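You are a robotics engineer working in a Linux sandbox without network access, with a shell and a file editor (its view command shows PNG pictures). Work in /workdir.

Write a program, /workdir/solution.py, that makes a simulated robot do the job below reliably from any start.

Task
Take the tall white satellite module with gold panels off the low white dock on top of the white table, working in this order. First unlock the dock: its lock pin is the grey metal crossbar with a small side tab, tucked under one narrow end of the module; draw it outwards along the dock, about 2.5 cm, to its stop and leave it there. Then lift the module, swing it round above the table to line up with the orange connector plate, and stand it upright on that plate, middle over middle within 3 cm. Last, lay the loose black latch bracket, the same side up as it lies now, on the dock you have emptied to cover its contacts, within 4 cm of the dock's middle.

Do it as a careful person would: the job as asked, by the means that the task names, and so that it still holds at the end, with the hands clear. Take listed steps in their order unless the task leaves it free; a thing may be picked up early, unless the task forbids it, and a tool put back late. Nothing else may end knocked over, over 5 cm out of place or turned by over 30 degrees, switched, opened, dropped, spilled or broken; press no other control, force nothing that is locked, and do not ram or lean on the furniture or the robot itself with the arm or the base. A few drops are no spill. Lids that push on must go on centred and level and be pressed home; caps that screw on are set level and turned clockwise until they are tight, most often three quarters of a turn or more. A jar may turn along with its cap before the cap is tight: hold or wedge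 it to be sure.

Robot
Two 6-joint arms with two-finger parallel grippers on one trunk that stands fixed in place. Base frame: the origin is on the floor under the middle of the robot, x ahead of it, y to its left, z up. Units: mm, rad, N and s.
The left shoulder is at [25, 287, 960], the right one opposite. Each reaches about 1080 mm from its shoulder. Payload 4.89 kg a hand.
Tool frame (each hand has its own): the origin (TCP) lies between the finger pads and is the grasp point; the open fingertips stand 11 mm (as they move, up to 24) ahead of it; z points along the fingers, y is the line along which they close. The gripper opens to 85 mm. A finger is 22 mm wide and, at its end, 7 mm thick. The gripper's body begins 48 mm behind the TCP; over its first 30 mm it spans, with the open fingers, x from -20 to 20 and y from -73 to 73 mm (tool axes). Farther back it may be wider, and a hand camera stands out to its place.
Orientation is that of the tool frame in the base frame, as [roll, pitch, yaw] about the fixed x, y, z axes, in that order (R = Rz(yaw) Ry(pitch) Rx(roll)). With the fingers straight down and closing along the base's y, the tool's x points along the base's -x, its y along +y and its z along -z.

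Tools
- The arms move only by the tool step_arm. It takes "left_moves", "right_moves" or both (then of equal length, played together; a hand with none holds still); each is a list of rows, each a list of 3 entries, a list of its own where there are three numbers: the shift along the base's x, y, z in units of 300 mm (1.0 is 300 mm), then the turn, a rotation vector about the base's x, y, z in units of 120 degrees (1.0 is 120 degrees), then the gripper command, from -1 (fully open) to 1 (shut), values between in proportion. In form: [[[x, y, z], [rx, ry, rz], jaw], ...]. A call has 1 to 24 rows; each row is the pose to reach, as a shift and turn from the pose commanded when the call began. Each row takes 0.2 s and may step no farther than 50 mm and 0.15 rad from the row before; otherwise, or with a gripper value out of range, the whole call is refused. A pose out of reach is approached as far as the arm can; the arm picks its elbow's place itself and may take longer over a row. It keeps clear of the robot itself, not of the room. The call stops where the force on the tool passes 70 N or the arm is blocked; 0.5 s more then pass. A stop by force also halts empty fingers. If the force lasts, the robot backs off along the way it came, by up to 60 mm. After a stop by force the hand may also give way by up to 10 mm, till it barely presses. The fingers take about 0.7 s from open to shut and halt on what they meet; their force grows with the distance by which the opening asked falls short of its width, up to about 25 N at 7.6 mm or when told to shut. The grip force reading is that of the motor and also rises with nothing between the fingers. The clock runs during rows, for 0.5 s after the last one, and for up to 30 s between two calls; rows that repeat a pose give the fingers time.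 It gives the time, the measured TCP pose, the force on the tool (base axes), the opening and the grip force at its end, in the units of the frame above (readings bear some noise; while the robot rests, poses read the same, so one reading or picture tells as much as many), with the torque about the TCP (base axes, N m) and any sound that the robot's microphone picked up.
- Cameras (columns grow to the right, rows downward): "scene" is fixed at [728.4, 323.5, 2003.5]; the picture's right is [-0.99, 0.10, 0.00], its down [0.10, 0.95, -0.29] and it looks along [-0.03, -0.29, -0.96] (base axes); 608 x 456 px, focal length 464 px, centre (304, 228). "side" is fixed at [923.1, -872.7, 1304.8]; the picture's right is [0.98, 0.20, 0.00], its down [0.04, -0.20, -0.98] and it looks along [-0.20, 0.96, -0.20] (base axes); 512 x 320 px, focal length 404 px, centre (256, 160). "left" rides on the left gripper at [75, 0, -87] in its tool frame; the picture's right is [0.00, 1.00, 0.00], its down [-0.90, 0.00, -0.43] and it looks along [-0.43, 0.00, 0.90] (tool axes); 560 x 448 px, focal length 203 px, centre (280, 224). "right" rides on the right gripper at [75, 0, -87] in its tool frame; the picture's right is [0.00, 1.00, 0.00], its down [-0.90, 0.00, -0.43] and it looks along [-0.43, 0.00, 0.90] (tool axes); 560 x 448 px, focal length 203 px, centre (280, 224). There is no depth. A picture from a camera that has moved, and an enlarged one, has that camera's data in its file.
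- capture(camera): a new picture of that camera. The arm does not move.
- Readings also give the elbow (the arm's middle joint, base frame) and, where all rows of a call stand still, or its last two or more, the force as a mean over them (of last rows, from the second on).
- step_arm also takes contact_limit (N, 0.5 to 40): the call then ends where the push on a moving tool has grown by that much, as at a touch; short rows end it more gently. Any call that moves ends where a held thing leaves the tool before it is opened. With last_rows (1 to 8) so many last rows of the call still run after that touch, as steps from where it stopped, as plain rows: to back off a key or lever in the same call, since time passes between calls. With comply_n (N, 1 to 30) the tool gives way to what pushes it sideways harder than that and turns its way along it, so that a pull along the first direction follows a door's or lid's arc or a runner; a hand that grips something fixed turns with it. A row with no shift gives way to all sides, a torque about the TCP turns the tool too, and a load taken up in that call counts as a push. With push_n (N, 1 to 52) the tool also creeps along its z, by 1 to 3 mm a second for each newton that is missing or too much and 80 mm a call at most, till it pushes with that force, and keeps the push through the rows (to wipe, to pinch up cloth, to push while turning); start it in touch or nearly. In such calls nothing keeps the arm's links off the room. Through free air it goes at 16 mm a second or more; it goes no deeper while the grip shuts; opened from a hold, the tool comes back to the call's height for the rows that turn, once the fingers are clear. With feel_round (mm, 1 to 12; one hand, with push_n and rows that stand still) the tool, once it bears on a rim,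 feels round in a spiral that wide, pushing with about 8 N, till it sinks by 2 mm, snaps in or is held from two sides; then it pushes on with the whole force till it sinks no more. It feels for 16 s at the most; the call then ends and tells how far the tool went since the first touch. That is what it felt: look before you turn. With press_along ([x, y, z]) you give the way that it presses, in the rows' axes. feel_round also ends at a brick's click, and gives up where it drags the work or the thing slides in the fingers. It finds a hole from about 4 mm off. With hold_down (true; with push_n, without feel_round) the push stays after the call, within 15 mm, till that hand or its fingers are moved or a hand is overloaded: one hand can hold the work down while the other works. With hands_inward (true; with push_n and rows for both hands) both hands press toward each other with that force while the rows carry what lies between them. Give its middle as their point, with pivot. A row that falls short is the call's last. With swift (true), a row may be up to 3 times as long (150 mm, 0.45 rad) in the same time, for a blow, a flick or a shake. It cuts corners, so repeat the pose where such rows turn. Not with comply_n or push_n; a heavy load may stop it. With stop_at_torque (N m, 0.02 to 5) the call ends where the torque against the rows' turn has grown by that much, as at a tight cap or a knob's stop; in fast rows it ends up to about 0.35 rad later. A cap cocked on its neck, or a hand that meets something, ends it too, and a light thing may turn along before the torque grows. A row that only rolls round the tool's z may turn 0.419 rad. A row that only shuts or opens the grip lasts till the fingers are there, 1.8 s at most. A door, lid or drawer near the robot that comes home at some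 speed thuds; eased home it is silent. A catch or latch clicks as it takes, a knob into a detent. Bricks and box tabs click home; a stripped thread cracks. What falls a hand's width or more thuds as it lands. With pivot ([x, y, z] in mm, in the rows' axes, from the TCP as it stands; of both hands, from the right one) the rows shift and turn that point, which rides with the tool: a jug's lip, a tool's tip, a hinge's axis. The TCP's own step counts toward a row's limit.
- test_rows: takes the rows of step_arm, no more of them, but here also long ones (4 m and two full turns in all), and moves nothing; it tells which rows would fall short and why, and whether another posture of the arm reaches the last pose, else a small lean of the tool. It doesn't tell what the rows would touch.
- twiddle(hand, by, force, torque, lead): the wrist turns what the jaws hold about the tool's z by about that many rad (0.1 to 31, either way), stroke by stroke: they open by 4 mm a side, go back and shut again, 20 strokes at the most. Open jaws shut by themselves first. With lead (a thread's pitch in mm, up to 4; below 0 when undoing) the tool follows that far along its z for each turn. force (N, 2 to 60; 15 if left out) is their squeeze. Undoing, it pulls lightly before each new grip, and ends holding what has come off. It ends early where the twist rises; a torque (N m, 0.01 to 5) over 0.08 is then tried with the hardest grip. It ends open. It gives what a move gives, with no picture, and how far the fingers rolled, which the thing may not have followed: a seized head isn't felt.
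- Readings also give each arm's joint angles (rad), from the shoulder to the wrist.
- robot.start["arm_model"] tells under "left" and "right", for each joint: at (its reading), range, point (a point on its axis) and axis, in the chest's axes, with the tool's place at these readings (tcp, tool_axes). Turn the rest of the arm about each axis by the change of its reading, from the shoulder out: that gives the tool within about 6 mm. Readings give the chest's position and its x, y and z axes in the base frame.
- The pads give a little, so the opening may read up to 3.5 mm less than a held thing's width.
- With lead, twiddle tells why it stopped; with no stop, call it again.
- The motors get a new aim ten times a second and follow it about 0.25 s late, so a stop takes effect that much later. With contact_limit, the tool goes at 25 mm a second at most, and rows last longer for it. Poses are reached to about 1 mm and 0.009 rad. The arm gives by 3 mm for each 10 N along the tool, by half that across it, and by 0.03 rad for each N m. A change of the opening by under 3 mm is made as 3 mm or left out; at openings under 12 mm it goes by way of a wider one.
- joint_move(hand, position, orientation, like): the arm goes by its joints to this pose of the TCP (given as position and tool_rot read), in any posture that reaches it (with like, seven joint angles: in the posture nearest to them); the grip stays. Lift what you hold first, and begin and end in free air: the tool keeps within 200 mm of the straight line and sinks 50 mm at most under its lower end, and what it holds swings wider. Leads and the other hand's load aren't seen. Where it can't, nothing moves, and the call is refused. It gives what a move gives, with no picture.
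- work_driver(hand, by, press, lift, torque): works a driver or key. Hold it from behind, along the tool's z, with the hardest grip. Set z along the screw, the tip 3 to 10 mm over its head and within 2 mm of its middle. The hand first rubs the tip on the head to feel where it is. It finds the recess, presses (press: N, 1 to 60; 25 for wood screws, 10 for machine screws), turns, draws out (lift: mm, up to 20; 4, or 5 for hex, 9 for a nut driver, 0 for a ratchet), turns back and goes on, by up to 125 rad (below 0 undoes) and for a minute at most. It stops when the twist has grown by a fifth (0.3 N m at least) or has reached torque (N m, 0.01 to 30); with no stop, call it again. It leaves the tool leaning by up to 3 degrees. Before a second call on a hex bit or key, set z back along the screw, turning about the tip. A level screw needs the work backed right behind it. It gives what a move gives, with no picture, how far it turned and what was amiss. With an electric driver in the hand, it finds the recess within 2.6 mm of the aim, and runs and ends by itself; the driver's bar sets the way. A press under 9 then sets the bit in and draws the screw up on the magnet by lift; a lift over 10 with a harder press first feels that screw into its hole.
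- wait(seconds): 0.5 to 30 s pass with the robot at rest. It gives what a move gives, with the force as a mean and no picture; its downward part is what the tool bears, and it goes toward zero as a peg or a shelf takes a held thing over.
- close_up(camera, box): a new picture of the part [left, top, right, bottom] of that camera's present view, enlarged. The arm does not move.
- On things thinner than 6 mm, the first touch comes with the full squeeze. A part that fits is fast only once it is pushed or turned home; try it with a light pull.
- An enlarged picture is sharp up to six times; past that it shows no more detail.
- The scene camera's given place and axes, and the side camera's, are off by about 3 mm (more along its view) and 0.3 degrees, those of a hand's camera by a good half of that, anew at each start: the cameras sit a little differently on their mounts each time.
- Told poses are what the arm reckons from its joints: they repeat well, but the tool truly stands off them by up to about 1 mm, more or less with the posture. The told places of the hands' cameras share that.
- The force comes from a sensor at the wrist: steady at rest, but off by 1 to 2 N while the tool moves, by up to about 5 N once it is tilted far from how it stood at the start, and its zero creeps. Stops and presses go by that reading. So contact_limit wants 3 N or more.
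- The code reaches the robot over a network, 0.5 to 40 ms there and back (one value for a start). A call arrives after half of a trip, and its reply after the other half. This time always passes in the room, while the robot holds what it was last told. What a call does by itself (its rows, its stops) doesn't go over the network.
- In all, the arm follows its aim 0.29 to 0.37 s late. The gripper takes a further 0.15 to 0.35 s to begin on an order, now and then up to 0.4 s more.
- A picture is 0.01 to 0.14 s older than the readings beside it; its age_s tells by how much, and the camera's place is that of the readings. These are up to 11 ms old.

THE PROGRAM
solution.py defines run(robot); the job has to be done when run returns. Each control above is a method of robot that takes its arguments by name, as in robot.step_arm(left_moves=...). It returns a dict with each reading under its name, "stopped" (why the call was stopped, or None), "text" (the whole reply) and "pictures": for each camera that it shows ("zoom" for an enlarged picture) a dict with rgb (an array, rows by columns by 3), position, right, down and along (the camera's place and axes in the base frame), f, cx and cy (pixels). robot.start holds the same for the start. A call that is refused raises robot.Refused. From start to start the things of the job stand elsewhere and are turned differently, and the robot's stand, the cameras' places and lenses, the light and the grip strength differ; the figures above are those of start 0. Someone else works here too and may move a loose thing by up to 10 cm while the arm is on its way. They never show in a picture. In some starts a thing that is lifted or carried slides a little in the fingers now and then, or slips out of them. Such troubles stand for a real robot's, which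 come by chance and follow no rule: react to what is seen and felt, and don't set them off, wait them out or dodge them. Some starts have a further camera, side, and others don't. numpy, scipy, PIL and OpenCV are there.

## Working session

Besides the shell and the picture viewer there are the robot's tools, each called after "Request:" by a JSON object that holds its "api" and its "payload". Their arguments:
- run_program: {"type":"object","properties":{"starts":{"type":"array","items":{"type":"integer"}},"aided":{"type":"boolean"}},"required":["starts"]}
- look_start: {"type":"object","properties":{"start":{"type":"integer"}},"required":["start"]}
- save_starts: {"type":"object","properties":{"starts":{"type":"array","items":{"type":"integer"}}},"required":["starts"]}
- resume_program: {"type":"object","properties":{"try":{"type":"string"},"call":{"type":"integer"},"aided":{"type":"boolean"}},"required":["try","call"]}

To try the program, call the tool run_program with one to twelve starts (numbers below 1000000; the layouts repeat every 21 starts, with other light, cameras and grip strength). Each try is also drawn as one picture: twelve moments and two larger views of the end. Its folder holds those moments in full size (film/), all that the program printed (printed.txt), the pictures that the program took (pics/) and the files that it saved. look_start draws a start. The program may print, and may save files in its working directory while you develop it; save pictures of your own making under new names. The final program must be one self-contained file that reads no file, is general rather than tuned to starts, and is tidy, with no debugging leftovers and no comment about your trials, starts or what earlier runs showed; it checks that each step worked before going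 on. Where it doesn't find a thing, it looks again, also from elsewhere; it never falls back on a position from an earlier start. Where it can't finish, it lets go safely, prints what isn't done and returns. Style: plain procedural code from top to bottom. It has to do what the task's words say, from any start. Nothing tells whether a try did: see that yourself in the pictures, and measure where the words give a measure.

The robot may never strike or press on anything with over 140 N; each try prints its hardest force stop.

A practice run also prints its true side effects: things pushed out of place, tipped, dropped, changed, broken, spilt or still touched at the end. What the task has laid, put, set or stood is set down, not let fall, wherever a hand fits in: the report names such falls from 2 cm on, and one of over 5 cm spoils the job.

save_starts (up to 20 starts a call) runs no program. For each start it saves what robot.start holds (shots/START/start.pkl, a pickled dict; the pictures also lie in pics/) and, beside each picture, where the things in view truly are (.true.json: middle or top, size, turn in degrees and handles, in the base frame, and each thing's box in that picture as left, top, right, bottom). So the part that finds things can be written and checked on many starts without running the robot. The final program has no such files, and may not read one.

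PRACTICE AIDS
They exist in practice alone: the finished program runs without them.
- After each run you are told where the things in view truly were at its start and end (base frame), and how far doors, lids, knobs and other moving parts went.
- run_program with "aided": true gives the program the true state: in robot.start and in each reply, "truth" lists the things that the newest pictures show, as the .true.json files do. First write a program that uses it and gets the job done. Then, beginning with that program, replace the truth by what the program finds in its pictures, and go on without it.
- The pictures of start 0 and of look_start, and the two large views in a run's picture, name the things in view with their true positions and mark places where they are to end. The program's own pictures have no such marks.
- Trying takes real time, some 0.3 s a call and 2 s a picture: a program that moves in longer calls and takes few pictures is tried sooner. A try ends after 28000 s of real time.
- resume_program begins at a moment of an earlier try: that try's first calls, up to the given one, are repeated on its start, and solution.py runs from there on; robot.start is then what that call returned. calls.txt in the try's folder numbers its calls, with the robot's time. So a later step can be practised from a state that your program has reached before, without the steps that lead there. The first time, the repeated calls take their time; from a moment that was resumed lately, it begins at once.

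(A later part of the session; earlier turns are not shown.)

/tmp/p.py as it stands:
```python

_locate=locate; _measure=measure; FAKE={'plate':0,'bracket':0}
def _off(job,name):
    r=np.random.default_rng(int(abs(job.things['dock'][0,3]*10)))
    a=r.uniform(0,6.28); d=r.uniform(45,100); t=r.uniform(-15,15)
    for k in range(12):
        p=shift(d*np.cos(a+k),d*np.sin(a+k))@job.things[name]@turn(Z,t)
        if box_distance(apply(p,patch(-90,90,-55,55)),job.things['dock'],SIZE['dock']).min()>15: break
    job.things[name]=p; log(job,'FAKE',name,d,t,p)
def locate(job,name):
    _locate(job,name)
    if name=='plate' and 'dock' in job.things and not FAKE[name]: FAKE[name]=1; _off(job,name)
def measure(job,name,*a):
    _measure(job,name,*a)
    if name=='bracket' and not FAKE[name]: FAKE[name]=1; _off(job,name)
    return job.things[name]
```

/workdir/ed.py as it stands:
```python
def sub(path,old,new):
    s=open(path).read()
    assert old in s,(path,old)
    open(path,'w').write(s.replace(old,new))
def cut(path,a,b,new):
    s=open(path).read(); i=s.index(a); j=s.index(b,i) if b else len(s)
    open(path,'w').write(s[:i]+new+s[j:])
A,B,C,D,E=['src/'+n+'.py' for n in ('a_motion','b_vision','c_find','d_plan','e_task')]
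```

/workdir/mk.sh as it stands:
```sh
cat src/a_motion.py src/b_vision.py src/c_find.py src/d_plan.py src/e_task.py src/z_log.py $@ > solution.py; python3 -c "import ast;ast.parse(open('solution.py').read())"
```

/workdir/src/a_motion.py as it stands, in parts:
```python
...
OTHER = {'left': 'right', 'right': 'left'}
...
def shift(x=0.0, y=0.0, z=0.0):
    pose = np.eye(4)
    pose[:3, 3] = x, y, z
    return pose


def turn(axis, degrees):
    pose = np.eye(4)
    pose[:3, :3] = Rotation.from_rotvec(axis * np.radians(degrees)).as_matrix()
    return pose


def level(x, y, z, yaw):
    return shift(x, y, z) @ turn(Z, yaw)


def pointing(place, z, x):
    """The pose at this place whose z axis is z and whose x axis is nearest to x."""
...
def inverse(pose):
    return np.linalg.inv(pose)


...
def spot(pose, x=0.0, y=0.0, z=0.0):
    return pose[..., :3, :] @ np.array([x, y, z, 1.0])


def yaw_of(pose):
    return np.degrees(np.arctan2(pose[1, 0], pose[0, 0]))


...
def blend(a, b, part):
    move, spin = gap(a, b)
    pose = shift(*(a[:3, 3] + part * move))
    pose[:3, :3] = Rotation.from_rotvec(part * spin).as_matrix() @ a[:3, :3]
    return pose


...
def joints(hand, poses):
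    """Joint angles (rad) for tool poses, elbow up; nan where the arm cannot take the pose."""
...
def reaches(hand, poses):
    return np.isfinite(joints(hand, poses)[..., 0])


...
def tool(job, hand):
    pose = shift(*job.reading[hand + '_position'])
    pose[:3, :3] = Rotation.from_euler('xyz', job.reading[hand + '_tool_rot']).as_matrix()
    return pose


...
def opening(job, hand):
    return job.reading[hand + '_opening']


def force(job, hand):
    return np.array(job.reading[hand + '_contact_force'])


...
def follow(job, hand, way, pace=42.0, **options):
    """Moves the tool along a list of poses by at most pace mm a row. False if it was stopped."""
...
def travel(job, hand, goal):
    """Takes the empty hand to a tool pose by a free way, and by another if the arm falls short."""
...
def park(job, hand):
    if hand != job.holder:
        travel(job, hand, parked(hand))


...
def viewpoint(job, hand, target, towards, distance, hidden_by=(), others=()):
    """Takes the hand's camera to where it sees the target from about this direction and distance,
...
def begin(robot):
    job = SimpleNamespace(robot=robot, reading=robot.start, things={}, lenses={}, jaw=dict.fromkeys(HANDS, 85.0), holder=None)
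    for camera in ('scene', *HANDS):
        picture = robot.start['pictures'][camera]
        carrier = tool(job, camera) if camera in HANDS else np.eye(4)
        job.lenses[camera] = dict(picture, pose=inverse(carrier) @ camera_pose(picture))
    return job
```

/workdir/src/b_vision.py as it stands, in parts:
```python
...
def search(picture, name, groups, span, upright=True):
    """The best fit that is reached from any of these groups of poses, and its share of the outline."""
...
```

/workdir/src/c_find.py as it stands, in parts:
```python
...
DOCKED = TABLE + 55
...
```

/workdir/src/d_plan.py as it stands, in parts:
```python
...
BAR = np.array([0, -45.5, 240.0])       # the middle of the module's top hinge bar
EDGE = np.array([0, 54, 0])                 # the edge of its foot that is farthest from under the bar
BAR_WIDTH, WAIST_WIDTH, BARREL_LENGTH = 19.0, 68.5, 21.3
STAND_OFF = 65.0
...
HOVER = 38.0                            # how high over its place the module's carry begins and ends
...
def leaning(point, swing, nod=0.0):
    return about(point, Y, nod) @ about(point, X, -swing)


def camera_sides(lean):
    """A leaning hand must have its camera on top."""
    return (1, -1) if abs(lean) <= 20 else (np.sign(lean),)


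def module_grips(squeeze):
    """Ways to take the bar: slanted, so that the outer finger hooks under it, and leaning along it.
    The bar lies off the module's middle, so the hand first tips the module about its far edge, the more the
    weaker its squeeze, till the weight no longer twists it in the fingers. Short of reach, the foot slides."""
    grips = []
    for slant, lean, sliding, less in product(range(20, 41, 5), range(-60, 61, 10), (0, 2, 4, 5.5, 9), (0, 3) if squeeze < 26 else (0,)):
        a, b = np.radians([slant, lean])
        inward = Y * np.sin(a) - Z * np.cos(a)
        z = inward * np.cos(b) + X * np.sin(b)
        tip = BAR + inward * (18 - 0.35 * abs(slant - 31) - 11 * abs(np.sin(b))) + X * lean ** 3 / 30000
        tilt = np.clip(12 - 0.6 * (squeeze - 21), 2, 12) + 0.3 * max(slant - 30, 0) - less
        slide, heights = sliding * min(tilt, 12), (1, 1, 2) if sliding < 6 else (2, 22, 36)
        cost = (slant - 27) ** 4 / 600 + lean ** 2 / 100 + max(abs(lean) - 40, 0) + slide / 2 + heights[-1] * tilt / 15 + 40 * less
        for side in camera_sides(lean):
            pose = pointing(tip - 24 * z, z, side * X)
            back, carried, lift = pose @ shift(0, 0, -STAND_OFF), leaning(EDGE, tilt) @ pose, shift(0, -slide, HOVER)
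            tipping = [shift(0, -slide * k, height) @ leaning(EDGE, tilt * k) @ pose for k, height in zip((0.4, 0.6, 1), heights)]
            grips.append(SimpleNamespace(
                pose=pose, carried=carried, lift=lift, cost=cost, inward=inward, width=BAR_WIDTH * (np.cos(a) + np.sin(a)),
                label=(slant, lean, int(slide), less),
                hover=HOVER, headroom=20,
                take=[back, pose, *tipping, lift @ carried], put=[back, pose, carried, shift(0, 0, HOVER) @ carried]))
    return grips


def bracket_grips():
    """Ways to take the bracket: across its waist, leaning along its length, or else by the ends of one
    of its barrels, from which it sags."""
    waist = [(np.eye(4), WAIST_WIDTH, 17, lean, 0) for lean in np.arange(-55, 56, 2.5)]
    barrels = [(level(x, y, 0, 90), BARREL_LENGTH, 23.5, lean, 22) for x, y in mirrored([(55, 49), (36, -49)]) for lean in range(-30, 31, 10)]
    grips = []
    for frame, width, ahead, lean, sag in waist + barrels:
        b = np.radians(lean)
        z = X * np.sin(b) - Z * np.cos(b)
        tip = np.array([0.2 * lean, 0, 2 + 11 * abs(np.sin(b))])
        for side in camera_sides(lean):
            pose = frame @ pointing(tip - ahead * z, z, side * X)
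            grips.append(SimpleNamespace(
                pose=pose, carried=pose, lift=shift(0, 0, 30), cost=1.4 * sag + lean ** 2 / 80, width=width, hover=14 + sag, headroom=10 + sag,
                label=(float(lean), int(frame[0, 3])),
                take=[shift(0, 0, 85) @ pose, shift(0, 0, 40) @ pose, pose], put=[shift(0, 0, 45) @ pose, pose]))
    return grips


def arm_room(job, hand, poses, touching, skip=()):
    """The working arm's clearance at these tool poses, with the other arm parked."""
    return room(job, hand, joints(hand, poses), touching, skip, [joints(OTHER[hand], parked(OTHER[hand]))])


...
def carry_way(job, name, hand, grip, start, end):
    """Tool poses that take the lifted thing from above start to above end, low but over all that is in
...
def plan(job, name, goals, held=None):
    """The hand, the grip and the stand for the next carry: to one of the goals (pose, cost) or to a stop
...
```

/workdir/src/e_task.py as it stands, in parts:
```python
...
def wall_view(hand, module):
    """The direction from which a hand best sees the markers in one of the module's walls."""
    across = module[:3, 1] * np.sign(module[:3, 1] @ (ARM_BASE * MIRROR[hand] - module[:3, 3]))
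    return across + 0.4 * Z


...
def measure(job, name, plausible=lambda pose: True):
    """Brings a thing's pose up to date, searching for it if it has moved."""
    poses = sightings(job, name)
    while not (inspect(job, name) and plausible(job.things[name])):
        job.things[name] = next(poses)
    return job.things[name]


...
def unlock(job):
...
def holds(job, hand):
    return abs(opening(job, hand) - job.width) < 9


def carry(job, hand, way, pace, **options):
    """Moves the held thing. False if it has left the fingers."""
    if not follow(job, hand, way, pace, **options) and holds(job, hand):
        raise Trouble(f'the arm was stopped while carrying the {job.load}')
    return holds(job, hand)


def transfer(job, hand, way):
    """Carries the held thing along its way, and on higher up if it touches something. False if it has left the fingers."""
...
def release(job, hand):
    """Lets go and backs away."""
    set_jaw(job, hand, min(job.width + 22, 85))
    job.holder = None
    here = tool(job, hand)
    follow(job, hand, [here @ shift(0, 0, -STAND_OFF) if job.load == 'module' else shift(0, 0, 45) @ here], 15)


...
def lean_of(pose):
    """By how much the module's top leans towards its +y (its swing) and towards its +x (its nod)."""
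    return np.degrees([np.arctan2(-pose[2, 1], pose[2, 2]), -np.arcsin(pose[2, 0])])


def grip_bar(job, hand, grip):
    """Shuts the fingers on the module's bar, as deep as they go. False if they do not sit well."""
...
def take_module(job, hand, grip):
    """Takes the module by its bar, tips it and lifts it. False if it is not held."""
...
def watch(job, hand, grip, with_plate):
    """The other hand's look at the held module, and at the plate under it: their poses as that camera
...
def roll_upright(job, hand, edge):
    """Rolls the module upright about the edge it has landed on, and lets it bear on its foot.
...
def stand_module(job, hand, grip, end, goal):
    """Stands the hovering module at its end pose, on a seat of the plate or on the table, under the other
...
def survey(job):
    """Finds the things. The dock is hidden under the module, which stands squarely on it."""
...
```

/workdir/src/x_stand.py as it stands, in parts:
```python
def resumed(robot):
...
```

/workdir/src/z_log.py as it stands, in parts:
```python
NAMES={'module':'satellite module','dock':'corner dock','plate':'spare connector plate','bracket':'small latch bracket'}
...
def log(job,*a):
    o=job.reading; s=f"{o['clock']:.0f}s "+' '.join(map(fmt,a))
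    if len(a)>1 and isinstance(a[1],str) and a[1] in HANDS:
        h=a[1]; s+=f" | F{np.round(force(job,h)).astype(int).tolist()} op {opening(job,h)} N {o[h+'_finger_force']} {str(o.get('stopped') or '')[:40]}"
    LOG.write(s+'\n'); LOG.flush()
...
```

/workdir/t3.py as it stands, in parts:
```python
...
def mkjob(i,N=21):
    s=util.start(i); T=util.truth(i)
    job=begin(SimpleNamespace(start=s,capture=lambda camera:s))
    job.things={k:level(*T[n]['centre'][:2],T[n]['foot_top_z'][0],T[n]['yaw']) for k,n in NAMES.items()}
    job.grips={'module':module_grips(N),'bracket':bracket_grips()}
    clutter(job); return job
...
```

```bash
cd /workdir; cat > gs.py <<'E'
import glob,re,sys
rows=[]
for d in sorted(glob.glob('runs/0[6-9]*_start*')):
    try: L=open(d+'/log.txt').read().split('\n')
    except: continue
    cur=None
    for l in L:
        m=re.match(r'(\d+)s ',l)
        if not m: continue
        t=int(m.group(1))
        g=re.search(r"plan .*?\('(.)', \((\d+), (-?\d+), (\d+), (\d+)\)",l)
        if g: lab=tuple(int(x) for x in g.groups()[1:])
        if 'bar shut' in l:
            if cur is None or cur['done']: cur=dict(d=d[5:8]+':'+d.split('start')[1],lab=lab,done=False,slid=None,drop=None,n=0); rows.append(cur)
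            cur['t']=t; cur['n']+=1; cur['N']=float(re.search(r' N (\S+)',l).group(1))
        if cur and not cur['done']:
            s=re.search(r'slid \[\s*(\S+)\s+(\S+)\s+(\S+)\s*\] (\S+)',l)
            if s and cur['slid'] is None: cur['slid']=(float(s.group(3)),float(s.group(4)))
            if 'release' in l:
                cur['done']=True
                if re.search(r'op 0.0',l): cur['drop']=t-cur['t']
import numpy as np
for name,f in [('lean<=20',lambda r:abs(r['lab'][1])<=20),('lean30',lambda r:abs(r['lab'][1])==30),('lean>=40',lambda r:abs(r['lab'][1])>=40)]:
    for lo,hi in ((0,24),(24,30),(30,60)):
        R=[r for r in rows if f(r) and lo<=r['N']<hi]
        S=np.array([r['slid'] for r in R if r['slid']]).reshape(-1,2)
        print(name,lo,hi,len(R),'drops',[(r['d'],r['drop']) for r in R if r['drop'] is not None],'slid z',np.percentile(S[:,0],[0,50]).round(1) if len(S) else '', 'sw',np.percentile(S[:,1],[50,100]).round(1) if len(S) else '')
for r in rows:
    if abs(r['lab'][1])>=40: print(r['d'],r['lab'],r['N'],r['n'],r['slid'],r['drop'])
E
python3 gs.py
```

```text
lean<=20 0 24 13 drops [('077:426', 10), ('079:447', 53)] slid z [-7.9 -2.7] sw [0.7 7.8]
lean<=20 24 30 23 drops [('062:369', 4)] slid z [-9.8 -2.2] sw [-0.4 10.7]
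lean<=20 30 60 45 drops [('072:398', 6), ('072:414', 6), ('077:422', 18), ('078:435', 4), ('078:435', 221), ('079:435', 6), ('079:435', 3), ('079:435', 2), ('079:435', 10), ('079:454', 9), ('080:453', 42)] slid z [-11.   -0.8] sw [ 0.  11.7]
lean30 0 24 9 drops [] slid z [-6.8 -5. ] sw [3.8 6.8]
lean30 24 30 2 drops [('062:369', 127)] slid z [-9.9 -5. ] sw [2.2 3.5]
lean30 30 60 8 drops [('072:412', 28)] slid z [-5.5 -0.4] sw [-0.3  2.8]
lean>=40 0 24 4 drops [('060:330', 21), ('080:451', 16)] slid z [-12.7 -11.3] sw [5.2 5.4]
lean>=40 24 30 9 drops [('060:351', 23), ('079:444', 43), ('080:444', 4), ('080:444', 4)] slid z [-12.1  -0.9] sw [-0.3  8.9]
lean>=40 30 60 8 drops [('079:435', 2)] slid z [-3.8 -1.2] sw [-1.5  3.6]
060:330 (35, -40, 106, 0) 23.8 1 (-11.3, 5.4) 21
060:339 (35, -40, 24, 0) 35.9 1 (-2.2, -2.6) None
060:346 (30, -40, 31, 0) 28.1 2 (-0.9, -1.3) None
060:348 (25, 40, 0, 0) 22.5 1 (-3.9, 3.3) None
060:349 (30, 40, 0, 0) 25.1 1 (2.7, -1.6) None
060:349 (25, 50, 0, 0) 24.5 1 (0.8, -0.3) None
060:351 (35, -40, 101, 0) 24.5 2 (-10.9, 7.2) 23
062:349 (30, 40, 0, 0) 24.6 1 (2.3, -1.7) None
072:390 (30, 40, 0, 0) 21.7 1 (-12.7, 5.2) None
072:393 (30, -40, 18, 0) 38.5 1 (0.3, -1.3) None
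072:414 (35, -40, 19, 0) 41.0 2 (-1.2, -2.2) None
077:423 (30, -40, 37, 0) 33.7 1 (0.5, -1.8) None
077:430 (30, -40, 51, 0) 25.1 1 (-5.7, 0.5) None
078:435 (30, -40, 18, 0) 43.7 1 (-1.2, 1.6) None
079:435 (30, -40, 18, 0) 43.7 1 None 2
079:435 (30, -40, 11, 0) 43.8 1 (-3.8, 3.6) None
079:444 (35, -50, 56, 0) 26.9 2 (-12.1, 8.9) 43
079:455 (30, 40, 0, 0) 37.4 1 (-0.4, -1.5) None
080:444 (35, -50, 56, 0) 26.9 2 None 4
080:444 (30, -40, 78, 0) 27.0 1 None 4
080:451 (30, -40, 66, 0) 20.9 1 None 16
```

```bash
cd /workdir; sh mk.sh; cat src/x_grip.py; cat gr.sh; cat > t22.py <<'E'
from t3 import *
for i in (3,10,0):
    job=mkjob(i,22); D=job.things['module']; print('layout',i,D[:3,3])
    for slant in (20,25,30,35):
        row=[]
        for lean in (-20,-30,-40,-50,-60,-70):
            a, b = np.radians([slant, lean])
            inward = Y * np.sin(a) - Z * np.cos(a)
            z = inward * np.cos(b) + X * np.sin(b)
            tip = BAR + inward * (18 - 0.35 * abs(slant - 31) - 11 * abs(np.sin(b))) + X * lean ** 3 / 30000
            pose = pointing(tip - 24 * z, z, -X)
            c=arm_room(job,'right',D@np.array([pose,pose@shift(0,0,-65)]),['module','dock'],['bracket']).min()
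            if c<-500: row.append('   --   '); continue
            best=[]
            for slide in (30,66):
                best.append(max([t for t in range(0,22) if reaches('right',D@shift(0,-slide,38)@leaning(EDGE,t)@pose)],default=-1))
            row.append(f"{best[0]:2d}/{best[1]:2d} c{c:.0f}")
        print(slant,' | '.join(row))
E
python3 t22.py
```

```text
TESTS=[(30,-30,(5,0)),(30,30,(5,0)),(30,-30,(0,0)),(30,-30,(11,4)),(30,30,(5,3)),(35,-50,(5,0)),(35,-50,(5,4)),(35,20,(5,3)),(40,-40,(5,4)),(40,20,(5,4)),(25,-40,(5,0)),(25,40,(5,0))]
def run(robot):
    job=begin(robot)
    survey(job); unlock(job)
    end=job.things['dock']@level(-255,-170,0,0)
    hand,grip,end,goal=plan(job,'module',[(end,0)])
    start=job.things['module']; park(job,OTHER[hand]); job.grip=grip
    take_module(job,hand,grip); carry(job,hand,'module',carry_way(job,'module',hand,grip,start,end),10)
    stand_module(job,hand,grip,end,None); release(job,hand,'module')
    other=OTHER[hand]
    for slant,lean,err in TESTS:
        M=measure(job,'module')
        gs=[g for g in module_grips(21,*err) if g.label==(slant,lean,0) and arm_room(job,hand,M@np.array(g.take),['module'],['bracket']).min()>0]
        if not gs: log(job,'skip',slant); continue
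        g=gs[0]; log(job,'=== TEST',(slant,lean,err))
        park(job,other); travel(job,hand,M@g.take[0])
        viewpoint(job,other,spot(M,0,0,120),wall_view(other,M),430,others=joints(hand,M@np.array(g.put)))
        job.things['module']=M
        ok=grip_bar(job,hand,g); job.things['module']=M
        job.holder=hand; job.in_hand=inverse(g.pose)
        if ok:
            watch(job,hand,g,False)
            ok=carry(job,hand,'module',[*M@np.array(g.take[2:-1]),M@shift(0,0,22)@g.carried],5,contact_limit=30)
        here=tool(job,hand)
        for d in (M[:3,0]*40,M[:3,1]*-40):
            ok=ok and carry(job,hand,'module',[shift(*d)@here],12) and carry(job,hand,'module',[here],12)
        if ok:
            m=watch(job,hand,g,False)[0]
            d=spot(end,0,54,0)-spot(m,0,54,0); d[2]=0
            follow(job,hand,[shift(*d)@here],8)
            follow(job,hand,[shift(0,0,-50)@tool(job,hand)],2,contact_limit=4)
            roll_upright(job,hand,tool(job,hand)@inverse(here)@m,(0,54,0))
            job.things['module']=end
        else: log(job,'LOST',hand)
        release(job,hand,'module')
sed -n '/TEST/,$p' runs/$1_start$2/log.txt | awk '/TEST/{s=$0; sub(/.*TEST/,"",s); printf "\n%s: ",s; n=0} / deep /{printf "deep %s ",$4} /bar shut/{printf "shut %s ",$5} /LOST|early|skip/{printf "%s ",$2} /watch/{s=$0; sub(/.* sw /,"sw ",s); if(n++) printf "| %s ",s}'
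layout 3 [1034. -189.  975.]
20    --    |    --    |    --    |  1/ 5 c18 |  3/ 8 c2 |  5/11 c-7
25    --    |    --    |  1/ 5 c31 |  3/ 7 c16 |  5/10 c1 |  6/12 c-7
30    --    |  1/ 4 c38 |  3/ 7 c30 |  5/ 9 c14 |  6/11 c0 |  7/13 c-7
35  0/ 4 c48 |  3/ 7 c38 |  5/ 9 c30 |  7/11 c14 |  8/13 c0 |  8/14 c-7
layout 10 [963. -47. 975.]
20    --    |    --    |  3/ 7 c33 |  7/11 c18 | 11/16 c2 | 14/20 c-7
25    --    |  2/ 5 c40 |  5/ 9 c31 |  9/13 c16 | 12/17 c1 | 15/21 c-7
30  0/ 3 c48 |  4/ 7 c38 |  8/11 c30 | 11/15 c14 | 14/19 c0 | 16/21 c-7
35  2/ 6 c48 |  6/10 c38 | 10/14 c30 | 13/17 c14 | 15/21 c0 | 17/21 c-7
layout 0 [ 963. -118.  975.]
20    --    |  2/ 5 c42 |  5/ 9 c33 |  9/13 c18 | 13/18 c2 | 16/21 c-7
25  1/ 4 c50 |  4/ 8 c40 |  8/12 c31 | 11/15 c16 | 14/19 c1 | 17/21 c-7
30  3/ 7 c48 |  7/10 c38 | 10/14 c30 | 13/18 c14 | 16/21 c0 | 19/21 c-7
35  6/ 9 c48 |  9/13 c38 | 12/16 c30 | 15/20 c14 | 18/21 c0 | 20/21 c-7
```

```bash
cd /workdir; for d in runs/0[4-9]*_start*; do s=${d##*start}; n=$(grep -m1 'tab ' $d/log.txt 2>/dev/null | sed 's/.* N //'); [ -n "$n" ] && echo "$n $s L$((s%21))"; done | sort -n | awk '!s[$2]++' | awk '$1<26{printf "%s:%s:%s ",$1,$2,$3} {n++; if($1<24)a++; if($1<28)b++} END{print "\n",n,a,b}'
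```

```text
20.5:324:L9 20.6:5:L5 20.7:190:L1 20.8:451:L10 20.9:344:L8 21.4:348:L12 21.7:449:L8 21.8:390:L12 21.9:337:L1 21.9:361:L4 21.9:363:L6 22.1:368:L11 22.3:352:L16 22.7:364:L7 22.8:323:L8 22.9:350:L14 22.9:447:L6 23.1:426:L6 23.3:432:L12 23.6:330:L15 23.9:370:L13 24.2:429:L9 24.3:351:L15 24.6:349:L13 25.0:437:L17 25.1:362:L5 25.1:457:L16 25.3:430:L10 25.5:431:L11 
 91 21 38
```

```bash
cd /workdir; cat > /tmp/e.py <<'E'
import sys; sys.path.insert(0,'/workdir')
from ed import *
cut(D,"def module_grips(squeeze):","def bracket_grips():",'''def bar_grip(slant, lean, side, tilt, sliding):
    """A way to take the bar: slanted, so that the outer finger hooks under it, and leaning along it.
    The bar lies off the module's middle, so the hand first tips the module about its far edge, till the
    weight no longer twists it in the fingers. Short of reach, the foot slides meanwhile (mm a degree)."""
    a, b = np.radians([slant, lean])
    inward = Y * np.sin(a) - Z * np.cos(a)
    z = inward * np.cos(b) + X * np.sin(b)
    tip = BAR + inward * (18 - 0.35 * abs(slant - 31) - 11 * abs(np.sin(b))) + X * lean ** 3 / 30000
    pose = pointing(tip - 24 * z, z, side * X)
    slide, heights = sliding * min(tilt, 12), (1, 1, 2) if sliding < 6 else (2, 22, 36)
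    back, carried, lift = pose @ shift(0, 0, -STAND_OFF), leaning(EDGE, tilt) @ pose, shift(0, -slide, HOVER)
    tipping = [shift(0, -slide * k, height) @ leaning(EDGE, tilt * k) @ pose for k, height in zip((0.4, 0.6, 1), heights)]
    cost = (slant - 27) ** 4 / 600 + lean ** 2 / 100 + max(abs(lean) - 40, 0) + slide / 2 + heights[-1] * tilt / 15
    return SimpleNamespace(
        pose=pose, carried=carried, lift=lift, cost=cost, inward=inward, width=BAR_WIDTH * (np.cos(a) + np.sin(a)),
        label=(slant, lean, int(slide), int(tilt)),
        hover=HOVER, headroom=20,
        take=[back, pose, *tipping, lift @ carried], put=[back, pose, carried, shift(0, 0, HOVER) @ carried])


def module_grips(squeeze):
    """The ways to take the module. The weaker the hand's squeeze, the more it has to be tipped."""
    grips = []
    for slant, lean, sliding, less in product(range(20, 41, 5), range(-60, 61, 10), (0, 2, 4, 5.5, 9), (0, 3) if squeeze < 26 else (0,)):
        tilt = np.clip(12 - 0.6 * (squeeze - 21), 2, 12) + 0.3 * max(slant - 30, 0) - less
        for side in camera_sides(lean):
            grips.append(bar_grip(slant, lean, side, tilt, sliding))
            grips[-1].cost += 40 * less
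    return grips


''')
E
python3 /tmp/e.py
cat > src/x_grip.py <<'E'

def run(robot):
    job=begin(robot)
    survey(job); unlock(job)
    end=job.things['dock']@level(*PLACE)
    hand,grip,end,goal=plan(job,'module',[(end,0)])
    start=job.things['module']; park(job,OTHER[hand])
    take_module(job,hand,grip); transfer(job,hand,carry_way(job,'module',hand,grip,start,end)[1])
    stand_module(job,hand,grip,end,None); release(job,hand)
    other=OTHER[hand]
    for slant,lean,tilt,sliding in TESTS:
        M=measure(job,'module')
        g=bar_grip(slant,lean,camera_sides(lean)[0],tilt,sliding)
        if arm_room(job,hand,M@np.array(g.take),['module'],['bracket']).min()<-4: log(job,'=== TEST',(slant,lean,tilt,sliding)); log(job,'skip',slant); continue
        log(job,'=== TEST',(slant,lean,tilt,sliding))
        park(job,other); travel(job,hand,M@g.take[0])
        viewpoint(job,other,spot(M,0,0,120),wall_view(other,M),430,others=joints(hand,M@np.array(g.take)))
        ok=grip_bar(job,hand,g)
        job.holder=hand; job.in_hand=inverse(g.pose)
        if ok:
            ok=carry(job,hand,[*M@np.array(g.take[2:-1]),M@shift(0,g.lift[1,3],max(16,g.take[4][2,3]-g.carried[2,3]))@g.carried],5,contact_limit=30)
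        here=tool(job,hand)
        if ok: watch(job,hand,g,False)
        for d in (M[:3,0]*40,M[:3,1]*-40):
            ok=ok and carry(job,hand,[shift(*d)@here,here,shift(*d)@here,here],10,contact_limit=15)
        if ok:
            m=watch(job,hand,g,False)[0]
            m=m if m is not None else tool(job,hand)@job.in_hand
            d=spot(end,0,54,0)-spot(m,0,54,0); d[2]=0
            follow(job,hand,[shift(*d)@here],8)
            follow(job,hand,[shift(0,0,-50)@tool(job,hand)],2,contact_limit=4)
            roll_upright(job,hand,EDGE)
            job.things['module']=end
        else: log(job,'LOST',hand)
        release(job,hand)
E
cat > /tmp/t.py <<'E'
PLACE=(-270,-130,0,0)
TESTS=[(30,-40,12,0),(30,-50,12,0),(30,-50,15,0),(25,-50,12,0),(25,-60,12,0),(30,-60,12,0),(35,-50,12,0),(35,-50,16,0),(25,-50,9,0),(30,-50,9,0),(20,-60,9,0),(25,-60,9,0),(30,-40,12,5.5),(30,-50,12,5.5),(25,-50,7,0),(30,-40,7,0)]
E
cat > gr.sh <<'E'
sed -n '/TEST/,$p' runs/$1_start$2/log.txt | awk '/TEST/{s=$0; sub(/.*TEST/,"",s); printf "\n%s: ",s} / deep /{printf "deep %s ",$4} /bar shut/{printf "shut %s ",$5} /LOST|early|skip/{printf "%s ",$2} /watch/{s=$0; sub(/.* slid /,"",s); sub(/ \|.*/,"",s); printf "| %s ",s}'; echo
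E
sh mk.sh /tmp/t.py src/x_grip.py
```

```text
(no output)
```

Request:
{"api": "run_program", "payload": {"starts": [324], "aided": true}}

```text
start 324: the program ran to its end; ended at 1183 s after 425 calls; force stops 0; side effects: none; picture: runs/081_start324/film.png
truly, at the start (base frame, mm): corner dock lock pin middle [860.0, -458.0, 985.0], slid to 26.0 (shut 0.0, open 26.0); satellite module middle [893.0, -401.0, 1100.0], turned -107.0 degrees; spare connector plate middle [774.0, 88.0, 942.0], turned -81.0 degrees; small latch bracket middle [680.0, -312.0, 930.0], turned -23.0 degrees; corner dock middle [893.0, -401.0, 956.0], turned -107.0 degrees
truly, at the end (base frame, mm): corner dock lock pin middle [852.0, -483.0, 985.0], slid to -0.0 (shut 0.0, open 26.0); satellite module middle [849.0, -99.0, 1045.0], turned -111.0 degrees; spare connector plate middle [753.0, 104.0, 942.0], turned -90.0 degrees; small latch bracket middle [680.0, -312.0, 930.0], turned -23.0 degrees; corner dock middle [893.0, -401.0, 956.0], turned -107.0 degrees; corner dock contact block middle [893.0, -401.0, 984.0], slid to -0.0 (shut 0.0, open 3.0)
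truly, parts that move: corner dock lock pin slides from 0 (shut) to 26 (open) mm: 26 at the start, -0 to 26 on the way, -0 at the end; corner dock contact block slides from 0 (shut) to 3 (open) mm: -0 at the start, -0 to -0 on the way, -0 at the end
```

```bash
cd /workdir; sh gr.sh 081 324
```

```text
 (30, -40, 12, 0): deep 0.90 shut -0.10 | [-1.7  0.1  0.8] 0.40 | [-1.8  0.6  0.4] 0.80 
 (30, -50, 12, 0): deep 0.60 shut 0.20 shut -0.40 | [-1.7 -0.1  1. ] -0.60 | [-1.6  0.4  1. ] -0.40 
 (30, -50, 15, 0): deep 1.10 shut 0.20 shut 0.20 shut -0.40 | [-2.3  0.1  0.6] -0.00 | [-2.2  1.   0.8] 0.20 
 (25, -50, 12, 0): deep -0.10 shut -0.20 | [-1.  -0.6  1.2] 0.70 | [-0.9  0.1  0.6] 3.00 
 (25, -60, 12, 0): deep -0.20 shut 0.10 | [10.8  0.  -0.5] 2.30 | [10.9  1.2 -1.3] 4.50 
 (30, -60, 12, 0): deep 0.30 shut 0.90 shut -0.40 | [-1.4  0.4  1.1] -0.40 | [-1.4  0.9 -0.3] 1.90 
 (35, -50, 12, 0): deep -3.60 shut -0.30 | [ 7.4  5.  -6.5] 15.60 | [ 7.2  6.  -7.7] 16.50 
 (35, -50, 16, 0): deep 3.40 shut 3.60 shut 0.40 shut -0.60 | [-0.9  0.9 -1.1] 1.40 | [-0.6  1.4 -1.1] 2.00 
 (25, -50, 9, 0): deep 1.20 shut -0.20 | [-1.2  1.   1.3] 4.50 | [-1.3  0.5  1.4] 4.10 
 (30, -50, 9, 0): deep 1.40 shut -0.10 | [-1.4  2.2 -0.9] 4.60 | [-1.6  2.3 -2.4] 8.10 
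 (20, -60, 9, 0): deep 0.60 shut -0.70 | [-0.4  0.5  1.2] 3.20 | [-0.   0.1  0.6] 4.40 
 (25, -60, 9, 0): deep 1.00 shut -0.20 | [-1.7  0.2  2.2] 0.70 | [-1.8  0.8  0.5] 7.10 
 (30, -40, 12, 5.5): deep 0.80 shut -0.40 | [-2.   0.7 -0. ] 2.20 | [-1.9  1.7  0.2] 2.30 
 (30, -50, 12, 5.5): deep 1.40 shut -0.10 | [-1.9  1.8 -1.5] 4.50 | [-1.5  2.3 -2.1] 5.90 
 (25, -50, 7, 0): deep 1.10 shut -0.20 | [-0.7  0.6  1.5] 4.20 | [-0.8  0.7  1.1] 4.40 
 (30, -40, 7, 0): deep 1.80 shut -0.10 | [-1.2  2.1 -0.7] 5.20 | [-1.6  2.3 -1.4] 6.50 
```

```bash
cd /workdir; cat > /tmp/t.py <<'E'
PLACE=(-270,-130,0,0)
TESTS=[(25,-50,3,5.5),(25,-60,5,5.5),(30,-50,5,5.5),(20,-60,3,5.5),(30,-50,7,5.5),(25,-50,5,5.5),(30,-50,3,5.5),(25,-50,0,0),(25,0,3,0),(20,0,3,0),(30,0,6,0),(30,-20,6,0),(25,-20,6,0),(25,-40,6,4),(30,-40,5,4),(35,0,13,0),(35,-20,13,0),(30,-60,6,5.5)]
E
sh mk.sh /tmp/t.py src/x_grip.py
```

```text
(no output)
```

Request:
{"api": "run_program", "payload": {"starts": [324], "aided": true}}

```text
start 324: the program crashed; ended at 216 s after 85 calls; force stops 0; side effects: module is still touched; picture: runs/082_start324/film.png
truly, at the start (base frame, mm): corner dock lock pin middle [860.0, -458.0, 985.0], slid to 26.0 (shut 0.0, open 26.0); satellite module middle [893.0, -401.0, 1100.0], turned -107.0 degrees; spare connector plate middle [774.0, 88.0, 942.0], turned -81.0 degrees; small latch bracket middle [680.0, -312.0, 930.0], turned -23.0 degrees; corner dock middle [893.0, -401.0, 956.0], turned -107.0 degrees
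truly, at the end (base frame, mm): corner dock lock pin middle [852.0, -483.0, 985.0], slid to -0.0 (shut 0.0, open 26.0); satellite module middle [749.0, -88.0, 1060.0], turned -107.0 degrees; spare connector plate middle [754.0, 115.0, 942.0], turned -85.0 degrees; small latch bracket middle [680.0, -312.0, 930.0], turned -23.0 degrees; corner dock middle [893.0, -401.0, 956.0], turned -107.0 degrees; corner dock contact block middle [893.0, -401.0, 984.0], slid to -0.0 (shut 0.0, open 3.0)
truly, parts that move: corner dock lock pin slides from 0 (shut) to 26 (open) mm: 26 at the start, -0 to 26 on the way, -0 at the end; corner dock contact block slides from 0 (shut) to 3 (open) mm: -0 at the start, -0 to -0 on the way, -0 at the end
Traceback (most recent call last):
  File "solution.py", line 1408, in run
    ok=ok and carry(job,hand,[shift(*d)@here,here,shift(*d)@here,here],10,contact_limit=15)
              ~~~~~^^^^^^^^^^^^^^^^^^^^^^^^^^^^^^^^^^^^^^^^^^^^^^^^^^^^^^^^^^^^^^^^^^^^^^^^
  File "solution.py", line 1036, in carry
    raise Trouble(f'the arm was stopped while carrying the {job.load}')
<run_path>.Trouble: the arm was stopped while carrying the module
```

```bash
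cd /workdir; sh gr.sh 082 324
```

```text
 (25, -50, 3, 5.5): deep 0.60 shut -0.20 | [-1.2  1.9 -1.9] 9.40 | [-1.3  4.4 -5.8] 7.90 
 (25, -60, 5, 5.5): deep -0.00 shut -0.20 | [-0.9  2.3 -2.3] 8.70 
```

```bash
cd /workdir; cat > /tmp/t.py <<'E'
PLACE=(-285,-160,0,0)
TESTS=[(30,-50,5,5.5),(20,-60,3,5.5),(30,-50,7,5.5),(25,-50,5,5.5),(25,-60,5,5.5),(30,-50,3,5.5),(25,0,3,0),(20,0,3,0),(30,0,6,0),(30,-20,6,0),(25,-20,6,0),(25,-40,6,4),(30,-40,5,4),(35,0,13,0),(35,-20,13,0),(30,-60,6,5.5)]
E
sed -i "s/ok=ok and carry(job,hand,\[shift(\*d)@here,here,shift(\*d)@here,here\],10,contact_limit=15)/ok=ok and (follow(job,hand,[shift(*d)@here,here,shift(*d)@here,here],10,contact_limit=15) or True) and holds(job,hand)/; s/M\[:3,1\]\*-40/M[:3,1]*30/" src/x_grip.py; sh mk.sh /tmp/t.py src/x_grip.py
```

```text
(no output)
```

Request:
{"api": "run_program", "payload": {"starts": [190], "aided": true}}

```text
start 190: the program ran to its end; ended at 1024 s after 455 calls; force stops 0; side effects: none; picture: runs/083_start190/film.png
truly, at the start (base frame, mm): corner dock lock pin middle [859.0, 36.0, 985.0], slid to 26.0 (shut 0.0, open 26.0); satellite module middle [892.0, 94.0, 1100.0], turned -107.0 degrees; spare connector plate middle [812.0, 670.0, 942.0], turned -78.0 degrees; small latch bracket middle [699.0, 144.0, 930.0], turned -107.0 degrees; corner dock middle [892.0, 94.0, 956.0], turned -107.0 degrees
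truly, at the end (base frame, mm): corner dock lock pin middle [852.0, 12.0, 985.0], slid to 0.0 (shut 0.0, open 26.0); satellite module middle [826.0, 367.0, 1045.0], turned -59.0 degrees; spare connector plate middle [812.0, 672.0, 942.0], turned -79.0 degrees; small latch bracket middle [699.0, 144.0, 930.0], turned -107.0 degrees; corner dock middle [892.0, 94.0, 956.0], turned -107.0 degrees; corner dock contact block middle [892.0, 94.0, 984.0], slid to -0.0 (shut 0.0, open 3.0)
truly, parts that move: corner dock lock pin slides from 0 (shut) to 26 (open) mm: 26 at the start, -0 to 26 on the way, 0 at the end; corner dock contact block slides from 0 (shut) to 3 (open) mm: -0 at the start, -0 to -0 on the way, -0 at the end
```

```bash
cd /workdir; sh gr.sh 083 190
```

```text
 (30, -50, 5, 5.5): deep 1.90 shut 0.40 shut -0.30 | [-1.4  1.9 -3.8] 6.60 | [-1.2  2.8 -5.9] 12.80 
 (20, -60, 3, 5.5): deep -0.50 shut -0.50 | [ 6.   2.4 -5. ] 9.00 | [ 5.2  2.4 -5.4] 10.10 
 (30, -50, 7, 5.5): skip 
 (25, -50, 5, 5.5): deep 0.90 shut -0.40 | [-2.5  0.5 -2.9] 4.90 | [-2.7  1.7 -3.8] 13.10 
 (25, -60, 5, 5.5): skip 
 (30, -50, 3, 5.5): skip 
 (25, 0, 3, 0): deep 1.10 shut -0.70 | [-2.7  1.4 -0.6] 6.40 | [-2.8  1.  -2.1] 12.40 
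 (20, 0, 3, 0): deep 0.50 shut -0.80 | [-2.3  0.  -0.7] 6.00 | [-2.4  0.5 -2.4] 13.10 
 (30, 0, 6, 0): deep 1.70 shut 0.00 | [-1.8  1.6 -2.7] 4.80 | [-2.   2.5 -2.5] 5.50 
 (30, -20, 6, 0): deep 2.30 shut 0.00 | [-3.2  0.6 -0. ] 0.50 | [-2.6 -0.  -0.2] 0.80 
 (25, -20, 6, 0): deep 1.50 shut -0.40 | [-2.4  1.3 -1.2] 8.70 | [-2.7  0.9 -1.8] 10.70 
 (25, -40, 6, 4): deep 1.20 shut -0.40 | [-0.7  0.8 -4.9] 4.60 | [-0.6  0.9 -5.8] 10.80 
 (30, -40, 5, 4): deep 1.50 shut 0.40 shut -0.30 | [-1.   0.8 -5.1] 5.70 | [-1.3  1.7 -7.3] 10.40 
 (35, 0, 13, 0): deep 4.50 shut 2.60 shut 0.20 shut -0.50 | [-1.8  1.6 -1.7] -0.10 | [-1.8  2.1 -1.6] 0.30 
 (35, -20, 13, 0): deep 5.00 shut 2.90 shut -0.10 | [-2.6  1.8 -2.3] 2.60 | [-2.4  1.  -2.5] 2.50 
 (30, -60, 6, 5.5): skip 
```

```bash
cd /workdir; cat mkt.py; cat src/x_dock.py; sed -n 1,12p src/x_stand.py; grep -n -m3 -e 'pull2 nudge' runs/080_start451/log.txt; sed -n '24,40p' runs/080_start451/calls.txt | tr '\n' ';'; echo;  sed -n '24,40p' runs/080_start444/calls.txt | tr '\n' ';'
```

```text
import re,sys,glob
T={}
for d in sys.argv[1:]:
    L=open('runs/'+d+'/log.txt').read().split('\n'); C=[l.split() for l in open('runs/'+d+'/calls.txt')]
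    plan=None
    for l in L:
        if ' plan ' in l:
            m=re.search(r"\[\('([lr])', (\([^\]]*?\))\)\]\) (\d) ",l.replace('np.float64','').replace('np.int64',''))
            plan=m and (eval(m.group(2)),int(m.group(3)))
        if plan and len(plan[0])==4 and 'watch module' in l:
            t=int(l.split('s')[0]); k=next(i for i,c in enumerate(C) if c[3]=='close_up' and abs(float(c[1])-t)<=0.6)
            T[float(C[k-1][1])]=plan; print(d,C[k-1][0],plan,l[l.index('['):l.index('slid')+30]); break
open('/tmp/p.py','w').write(f'TABLE_={T}\nREPEAT=1\n')
def run(robot):
    job=SimpleNamespace(robot=robot,reading=robot.start)
    robot.close_up(camera='scene',box=[130,190,330,340])


def resumed(robot):
    start = dict(robot.wait(seconds=0.5), pictures={})
    for c in ('scene', *HANDS):
        r = robot.capture(camera=c); start['pictures'][c] = r['pictures'][c]
    job = begin(SimpleNamespace(start=start))
    job.robot = robot
    T = {t['name']: t for t in robot.capture(camera='scene')['truth']}
    job.things = {k: level(*T[n]['centre'][:2], T[n]['foot_top_z'][0], T[n]['yaw']) for k, n in NAMES.items() if n in T}
    job.clutter = np.zeros(GRID_POINTS.shape[:2], bool)
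    return job
8:30s pull2 nudge right 5.12 | F[-1, 1, 0] op 18.0 N 1.0 stopped in row 9 (right hand): the force
24 29.9 s step_arm;25 31.2 s step_arm;26 32.9 s step_arm;27 36.0 s step_arm;28 36.0 s close_up;29 39.2 s step_arm;30 42.3 s step_arm;31 42.3 s capture;32 42.7 s close_up;33 75.7 s step_arm;34 78.8 s step_arm;35 80.3 s step_arm;36 82.2 s step_arm;37 83.7 s step_arm;38 87.3 s step_arm;39 88.5 s step_arm;40 91.6 s step_arm;
24 30.9 s step_arm;25 32.2 s step_arm;26 33.9 s step_arm;27 36.8 s step_arm;28 36.8 s close_up;29 41.8 s step_arm;30 41.8 s capture;31 42.2 s close_up;32 58.0 s step_arm;33 59.5 s step_arm;34 61.4 s step_arm;35 62.7 s step_arm;36 65.5 s step_arm;37 66.8 s step_arm;38 68.5 s step_arm;39 70.0 s step_arm;40 73.9 s step_arm;
```

```bash
cd /workdir; cat > /tmp/e.py <<'E'
import sys; sys.path.insert(0,'/workdir')
from ed import *
sub(D,"def bar_grip(slant, lean, side, tilt, sliding):","def bar_grip(slant, lean, side, tilt, slide):")
sub(D,"the foot slides meanwhile (mm a degree).","the foot slides meanwhile.")
sub(D,"    slide, heights = sliding * min(tilt, 12), (1, 1, 2) if sliding < 6 else (2, 22, 36)\n","")
sub(D,"    tipping = [shift(0, -slide * k, height) @ leaning(EDGE, tilt * k) @ pose for k, height in zip((0.4, 0.6, 1), heights)]\n",
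      "    tipping = [shift(0, -slide * k, 2 * k) @ leaning(EDGE, tilt * k) @ pose for k in (0.5, 1)]\n")
sub(D,"    cost = (slant - 27) ** 4 / 600 + lean ** 2 / 100 + max(abs(lean) - 40, 0) + slide / 2 + heights[-1] * tilt / 15\n",
      "    shallow = max(slant - 30, 0) * max(abs(lean) - 30, 0)       # such a finger is stopped short by the hinge\n    cost = (slant - 27) ** 4 / 600 + lean ** 2 / 100 + shallow * tilt / 8 + slide / 2\n")
cut(D,"    for slant, lean, sliding, less in product(","def bracket_grips",'''    shortcuts = [(0, 0), (20, 0), (40, 0), (60, 0), (0, 3), (45, 3), (60, 3), (45, 5), (60, 5)]     # slide, tilt left out
    for slant, lean, (slide, less) in product(range(20, 41, 5), range(-60, 61, 10), shortcuts):
        tilt = np.clip(12 - 0.6 * (squeeze - 21), 2, 12) + 0.3 * max(slant - 30, 0) - less
        for side in camera_sides(lean) * bool(tilt >= 2):
            grips.append(bar_grip(slant, lean, side, tilt, slide))
            grips[-1].cost += 3 * less ** 2
    return grips


''')
sub(D,"    return (1, -1) if abs(lean) <= 20 else (np.sign(lean),)","    return (1, -1) if abs(lean) <= 20 else (np.sign(lean),)")
E
python3 /tmp/e.py
sed -n 1,12p src/x_stand.py > src/x_dock.py; cat >> src/x_dock.py <<'E'

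def see(job,hand,g):
    t={t['name']:t for t in job.robot.capture(camera='scene')['truth']}.get(NAMES['module'])
    if t is None: return 'unseen'
    exp=tool(job,hand)@inverse(g.pose)
    bar=np.array(t['centre'])+(level(0,0,0,t['yaw'])@turn(X,-t['tilt']))[:3,:3]@(BAR-[0,0,125.2])
    return f"slid {np.round(spot(inverse(exp),*bar)-BAR,0)} sw {t['tilt']-lean_of(exp)[0]:.0f}"
def run(robot):
    job=resumed(robot); hand='right'; M=job.things['module']=level(*job.things['dock'][:2,3],DOCKED,yaw_of(job.things['dock']))
    g=bar_grip(TEST[0],TEST[1],-1,*TEST[2:]); print(TEST,reaches(hand,M@np.array(g.take)),see(job,hand,g)[:0])
    print(grip_bar(job,hand,g),opening(job,hand)-g.width,job.reading['right_finger_force'],see(job,hand,g)); job.holder=hand
    T=M@np.array(g.take)
    for p in [blend(T[1],T[2],0.5),T[2],blend(T[2],T[3],0.5),blend(T[2],T[3],0.75),T[3],blend(T[3],T[4],0.4),T[4],shift(*-70*M[:3,1])@T[4],shift(*-140*M[:3,1])@T[4],shift(*-140*M[:3,1]-100*M[:3,0])@T[4],shift(*-140*M[:3,1])@T[4]]:
        follow(job,hand,[p],5,contact_limit=30); print(np.round(M[:3,:3].T@force(job,hand)),opening(job,hand),see(job,hand,g))
        if not holds(job,hand): break
E
echo "TEST=(30,-50,12,60)" > /tmp/t.py; sh mk.sh /tmp/t.py src/x_dock.py
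```

```text
(no output)
```

Request:
{"api": "resume_program", "payload": {"try": "080_start451", "call": 30, "aided": true}}

```text
start 451: the program ran to its end; ended at 91 s after 38 calls; force stops 0; side effects: module is still touched; picture: runs/084_start451/film.png
truly, at the start (base frame, mm): corner dock lock pin middle [930.0, -105.0, 985.0], slid to 26.0 (shut 0.0, open 26.0); satellite module middle [963.0, -47.0, 1100.0], turned -107.0 degrees; spare connector plate middle [855.0, 360.0, 942.0], turned -119.0 degrees; small latch bracket middle [800.0, 28.0, 930.0], turned -154.0 degrees; corner dock middle [963.0, -47.0, 956.0], turned -107.0 degrees
truly, at the end (base frame, mm): corner dock lock pin middle [922.0, -130.0, 985.0], slid to -0.0 (shut 0.0, open 26.0); satellite module middle [790.0, 2.0, 1133.0], turned -107.0 degrees; spare connector plate middle [855.0, 360.0, 942.0], turned -119.0 degrees; small latch bracket middle [800.0, 28.0, 930.0], turned -154.0 degrees; corner dock middle [963.0, -47.0, 956.0], turned -107.0 degrees; corner dock contact block middle [963.0, -47.0, 984.0], slid to -0.0 (shut 0.0, open 3.0)
truly, parts that move: corner dock lock pin slides from 0 (shut) to 26 (open) mm: 26 at the start, -0 to 26 on the way, -0 at the end; corner dock contact block slides from 0 (shut) to 3 (open) mm: -0 at the start, -0 to -0 on the way, -0 at the end
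(30, -50, 12, 60) [ True  True  True  True  True] 
True 0.04551732809566644 20.5 slid [-1.  1. -0.] sw -0
[  1.   1. -11.] 25.2 slid [-0.  1. -2.] sw -3
[  0.  -0. -14.] 25.2 slid [-0.  2. -1.] sw -0
[ -1.  -0. -15.] 25.2 slid [-1.  1. -2.] sw -1
[ -0.   0. -14.] 25.2 slid [-0.  1. -1.] sw -1
[ -0.   0. -14.] 25.2 slid [-1.  2. -2.] sw -1
[ -1.  -0. -15.] 25.2 slid [-1.  1. -2.] sw -1
[ -1.   0. -15.] 25.2 slid [-2.  1. -2.] sw -1
[ -1.  -0. -15.] 25.2 slid [-0.  3. -1.] sw -0
[ -1.   0. -16.] 26.0 slid [-2.  2. -6.] sw 5
[ -0.  -0. -15.] 26.0 slid [  4.   7. -12.] sw 6
[ -1.  -0. -15.] 26.0 slid [  4.   8. -11.] sw 6
```

```bash
cd /workdir; sed -i "s/T\[4\],shift(\*-70\*M\[:3,1\])@T\[4\]/T[4],*[T[4]]*HOLD,shift(*-70*M[:3,1])@T[4]/" src/x_dock.py; echo "TEST=(30,-50,12,60); HOLD=12" > /tmp/t.py; sh mk.sh /tmp/t.py src/x_dock.py
```

```text
(no output)
```

Request:
{"api": "resume_program", "payload": {"try": "080_start451", "call": 30, "aided": true}}

```text
start 451: the program ran to its end; ended at 99 s after 60 calls; force stops 0; side effects: module is still touched; picture: runs/085_start451/film.png
truly, at the start (base frame, mm): corner dock lock pin middle [930.0, -105.0, 985.0], slid to 26.0 (shut 0.0, open 26.0); satellite module middle [963.0, -47.0, 1100.0], turned -107.0 degrees; spare connector plate middle [855.0, 360.0, 942.0], turned -119.0 degrees; small latch bracket middle [800.0, 28.0, 930.0], turned -154.0 degrees; corner dock middle [963.0, -47.0, 956.0], turned -107.0 degrees
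truly, at the end (base frame, mm): corner dock lock pin middle [922.0, -129.0, 985.0], slid to 0.0 (shut 0.0, open 26.0); satellite module middle [788.0, 9.0, 1140.0], turned -106.0 degrees; spare connector plate middle [855.0, 360.0, 942.0], turned -119.0 degrees; small latch bracket middle [800.0, 28.0, 930.0], turned -154.0 degrees; corner dock middle [963.0, -47.0, 956.0], turned -107.0 degrees; corner dock contact block middle [963.0, -47.0, 984.0], slid to -0.0 (shut 0.0, open 3.0)
truly, parts that move: corner dock lock pin slides from 0 (shut) to 26 (open) mm: 26 at the start, 0 to 26 on the way, 0 at the end; corner dock contact block slides from 0 (shut) to 3 (open) mm: -0 at the start, -0 to -0 on the way, -0 at the end
(30, -50, 12, 60) [ True  True  True  True  True] 
True 0.04551732809566644 20.5 slid [-0.  0. -0.] sw -1
[ 2. -0. -7.] 25.2 slid [-1.  2. -1.] sw -3
[ -0.   0. -13.] 25.2 slid [-1.  2. -2.] sw -2
[ -0.   0. -13.] 25.2 slid [-1.  3. -2.] sw -1
[ -1.  -0. -14.] 25.2 slid [-1.  2. -3.] sw -2
[ -1.  -0. -13.] 25.2 slid [-1.  2. -3.] sw -2
[ -0.  -0. -16.] 26.0 slid [-4.  3. -4.] sw 4
[ -0.   0. -15.] 26.0 slid [-2.  3. -4.] sw 5
[ -1.   0. -16.] 26.0 slid [-2.  3. -4.] sw 5
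[ -0.  -0. -15.] 26.0 slid [-3.  2. -5.] sw 5
[ -0.  -0. -15.] 26.0 slid [-3.  2. -5.] sw 5
[ -0.  -0. -16.] 26.0 slid [-2.  2. -4.] sw 5
[ -1.  -0. -15.] 26.0 slid [-2.  2. -5.] sw 5
[ -0.  -0. -15.] 26.0 slid [-2.  2. -5.] sw 5
[  0.  -0. -15.] 26.0 slid [-2.  4. -4.] sw 6
[ -1.  -0. -15.] 26.0 slid [-2.  3. -4.] sw 6
[ -1.  -1. -15.] 26.0 slid [-2.  4. -4.] sw 6
[ -1.  -1. -15.] 26.0 slid [-3.  4. -5.] sw 6
[ -0.  -0. -15.] 26.0 slid [-3.  4. -4.] sw 6
[ -0.  -0. -15.] 26.0 slid [-2.  4. -4.] sw 6
[ -1.   0. -15.] 26.0 slid [-4.  3. -5.] sw 6
[ -1.  -1. -16.] 26.4 slid [-3.  3. -5.] sw 6
[ -1.  -0. -15.] 26.4 slid [-3.  3. -5.] sw 6
[ -0.  -0. -15.] 26.4 slid [-3.  3. -5.] sw 6
```

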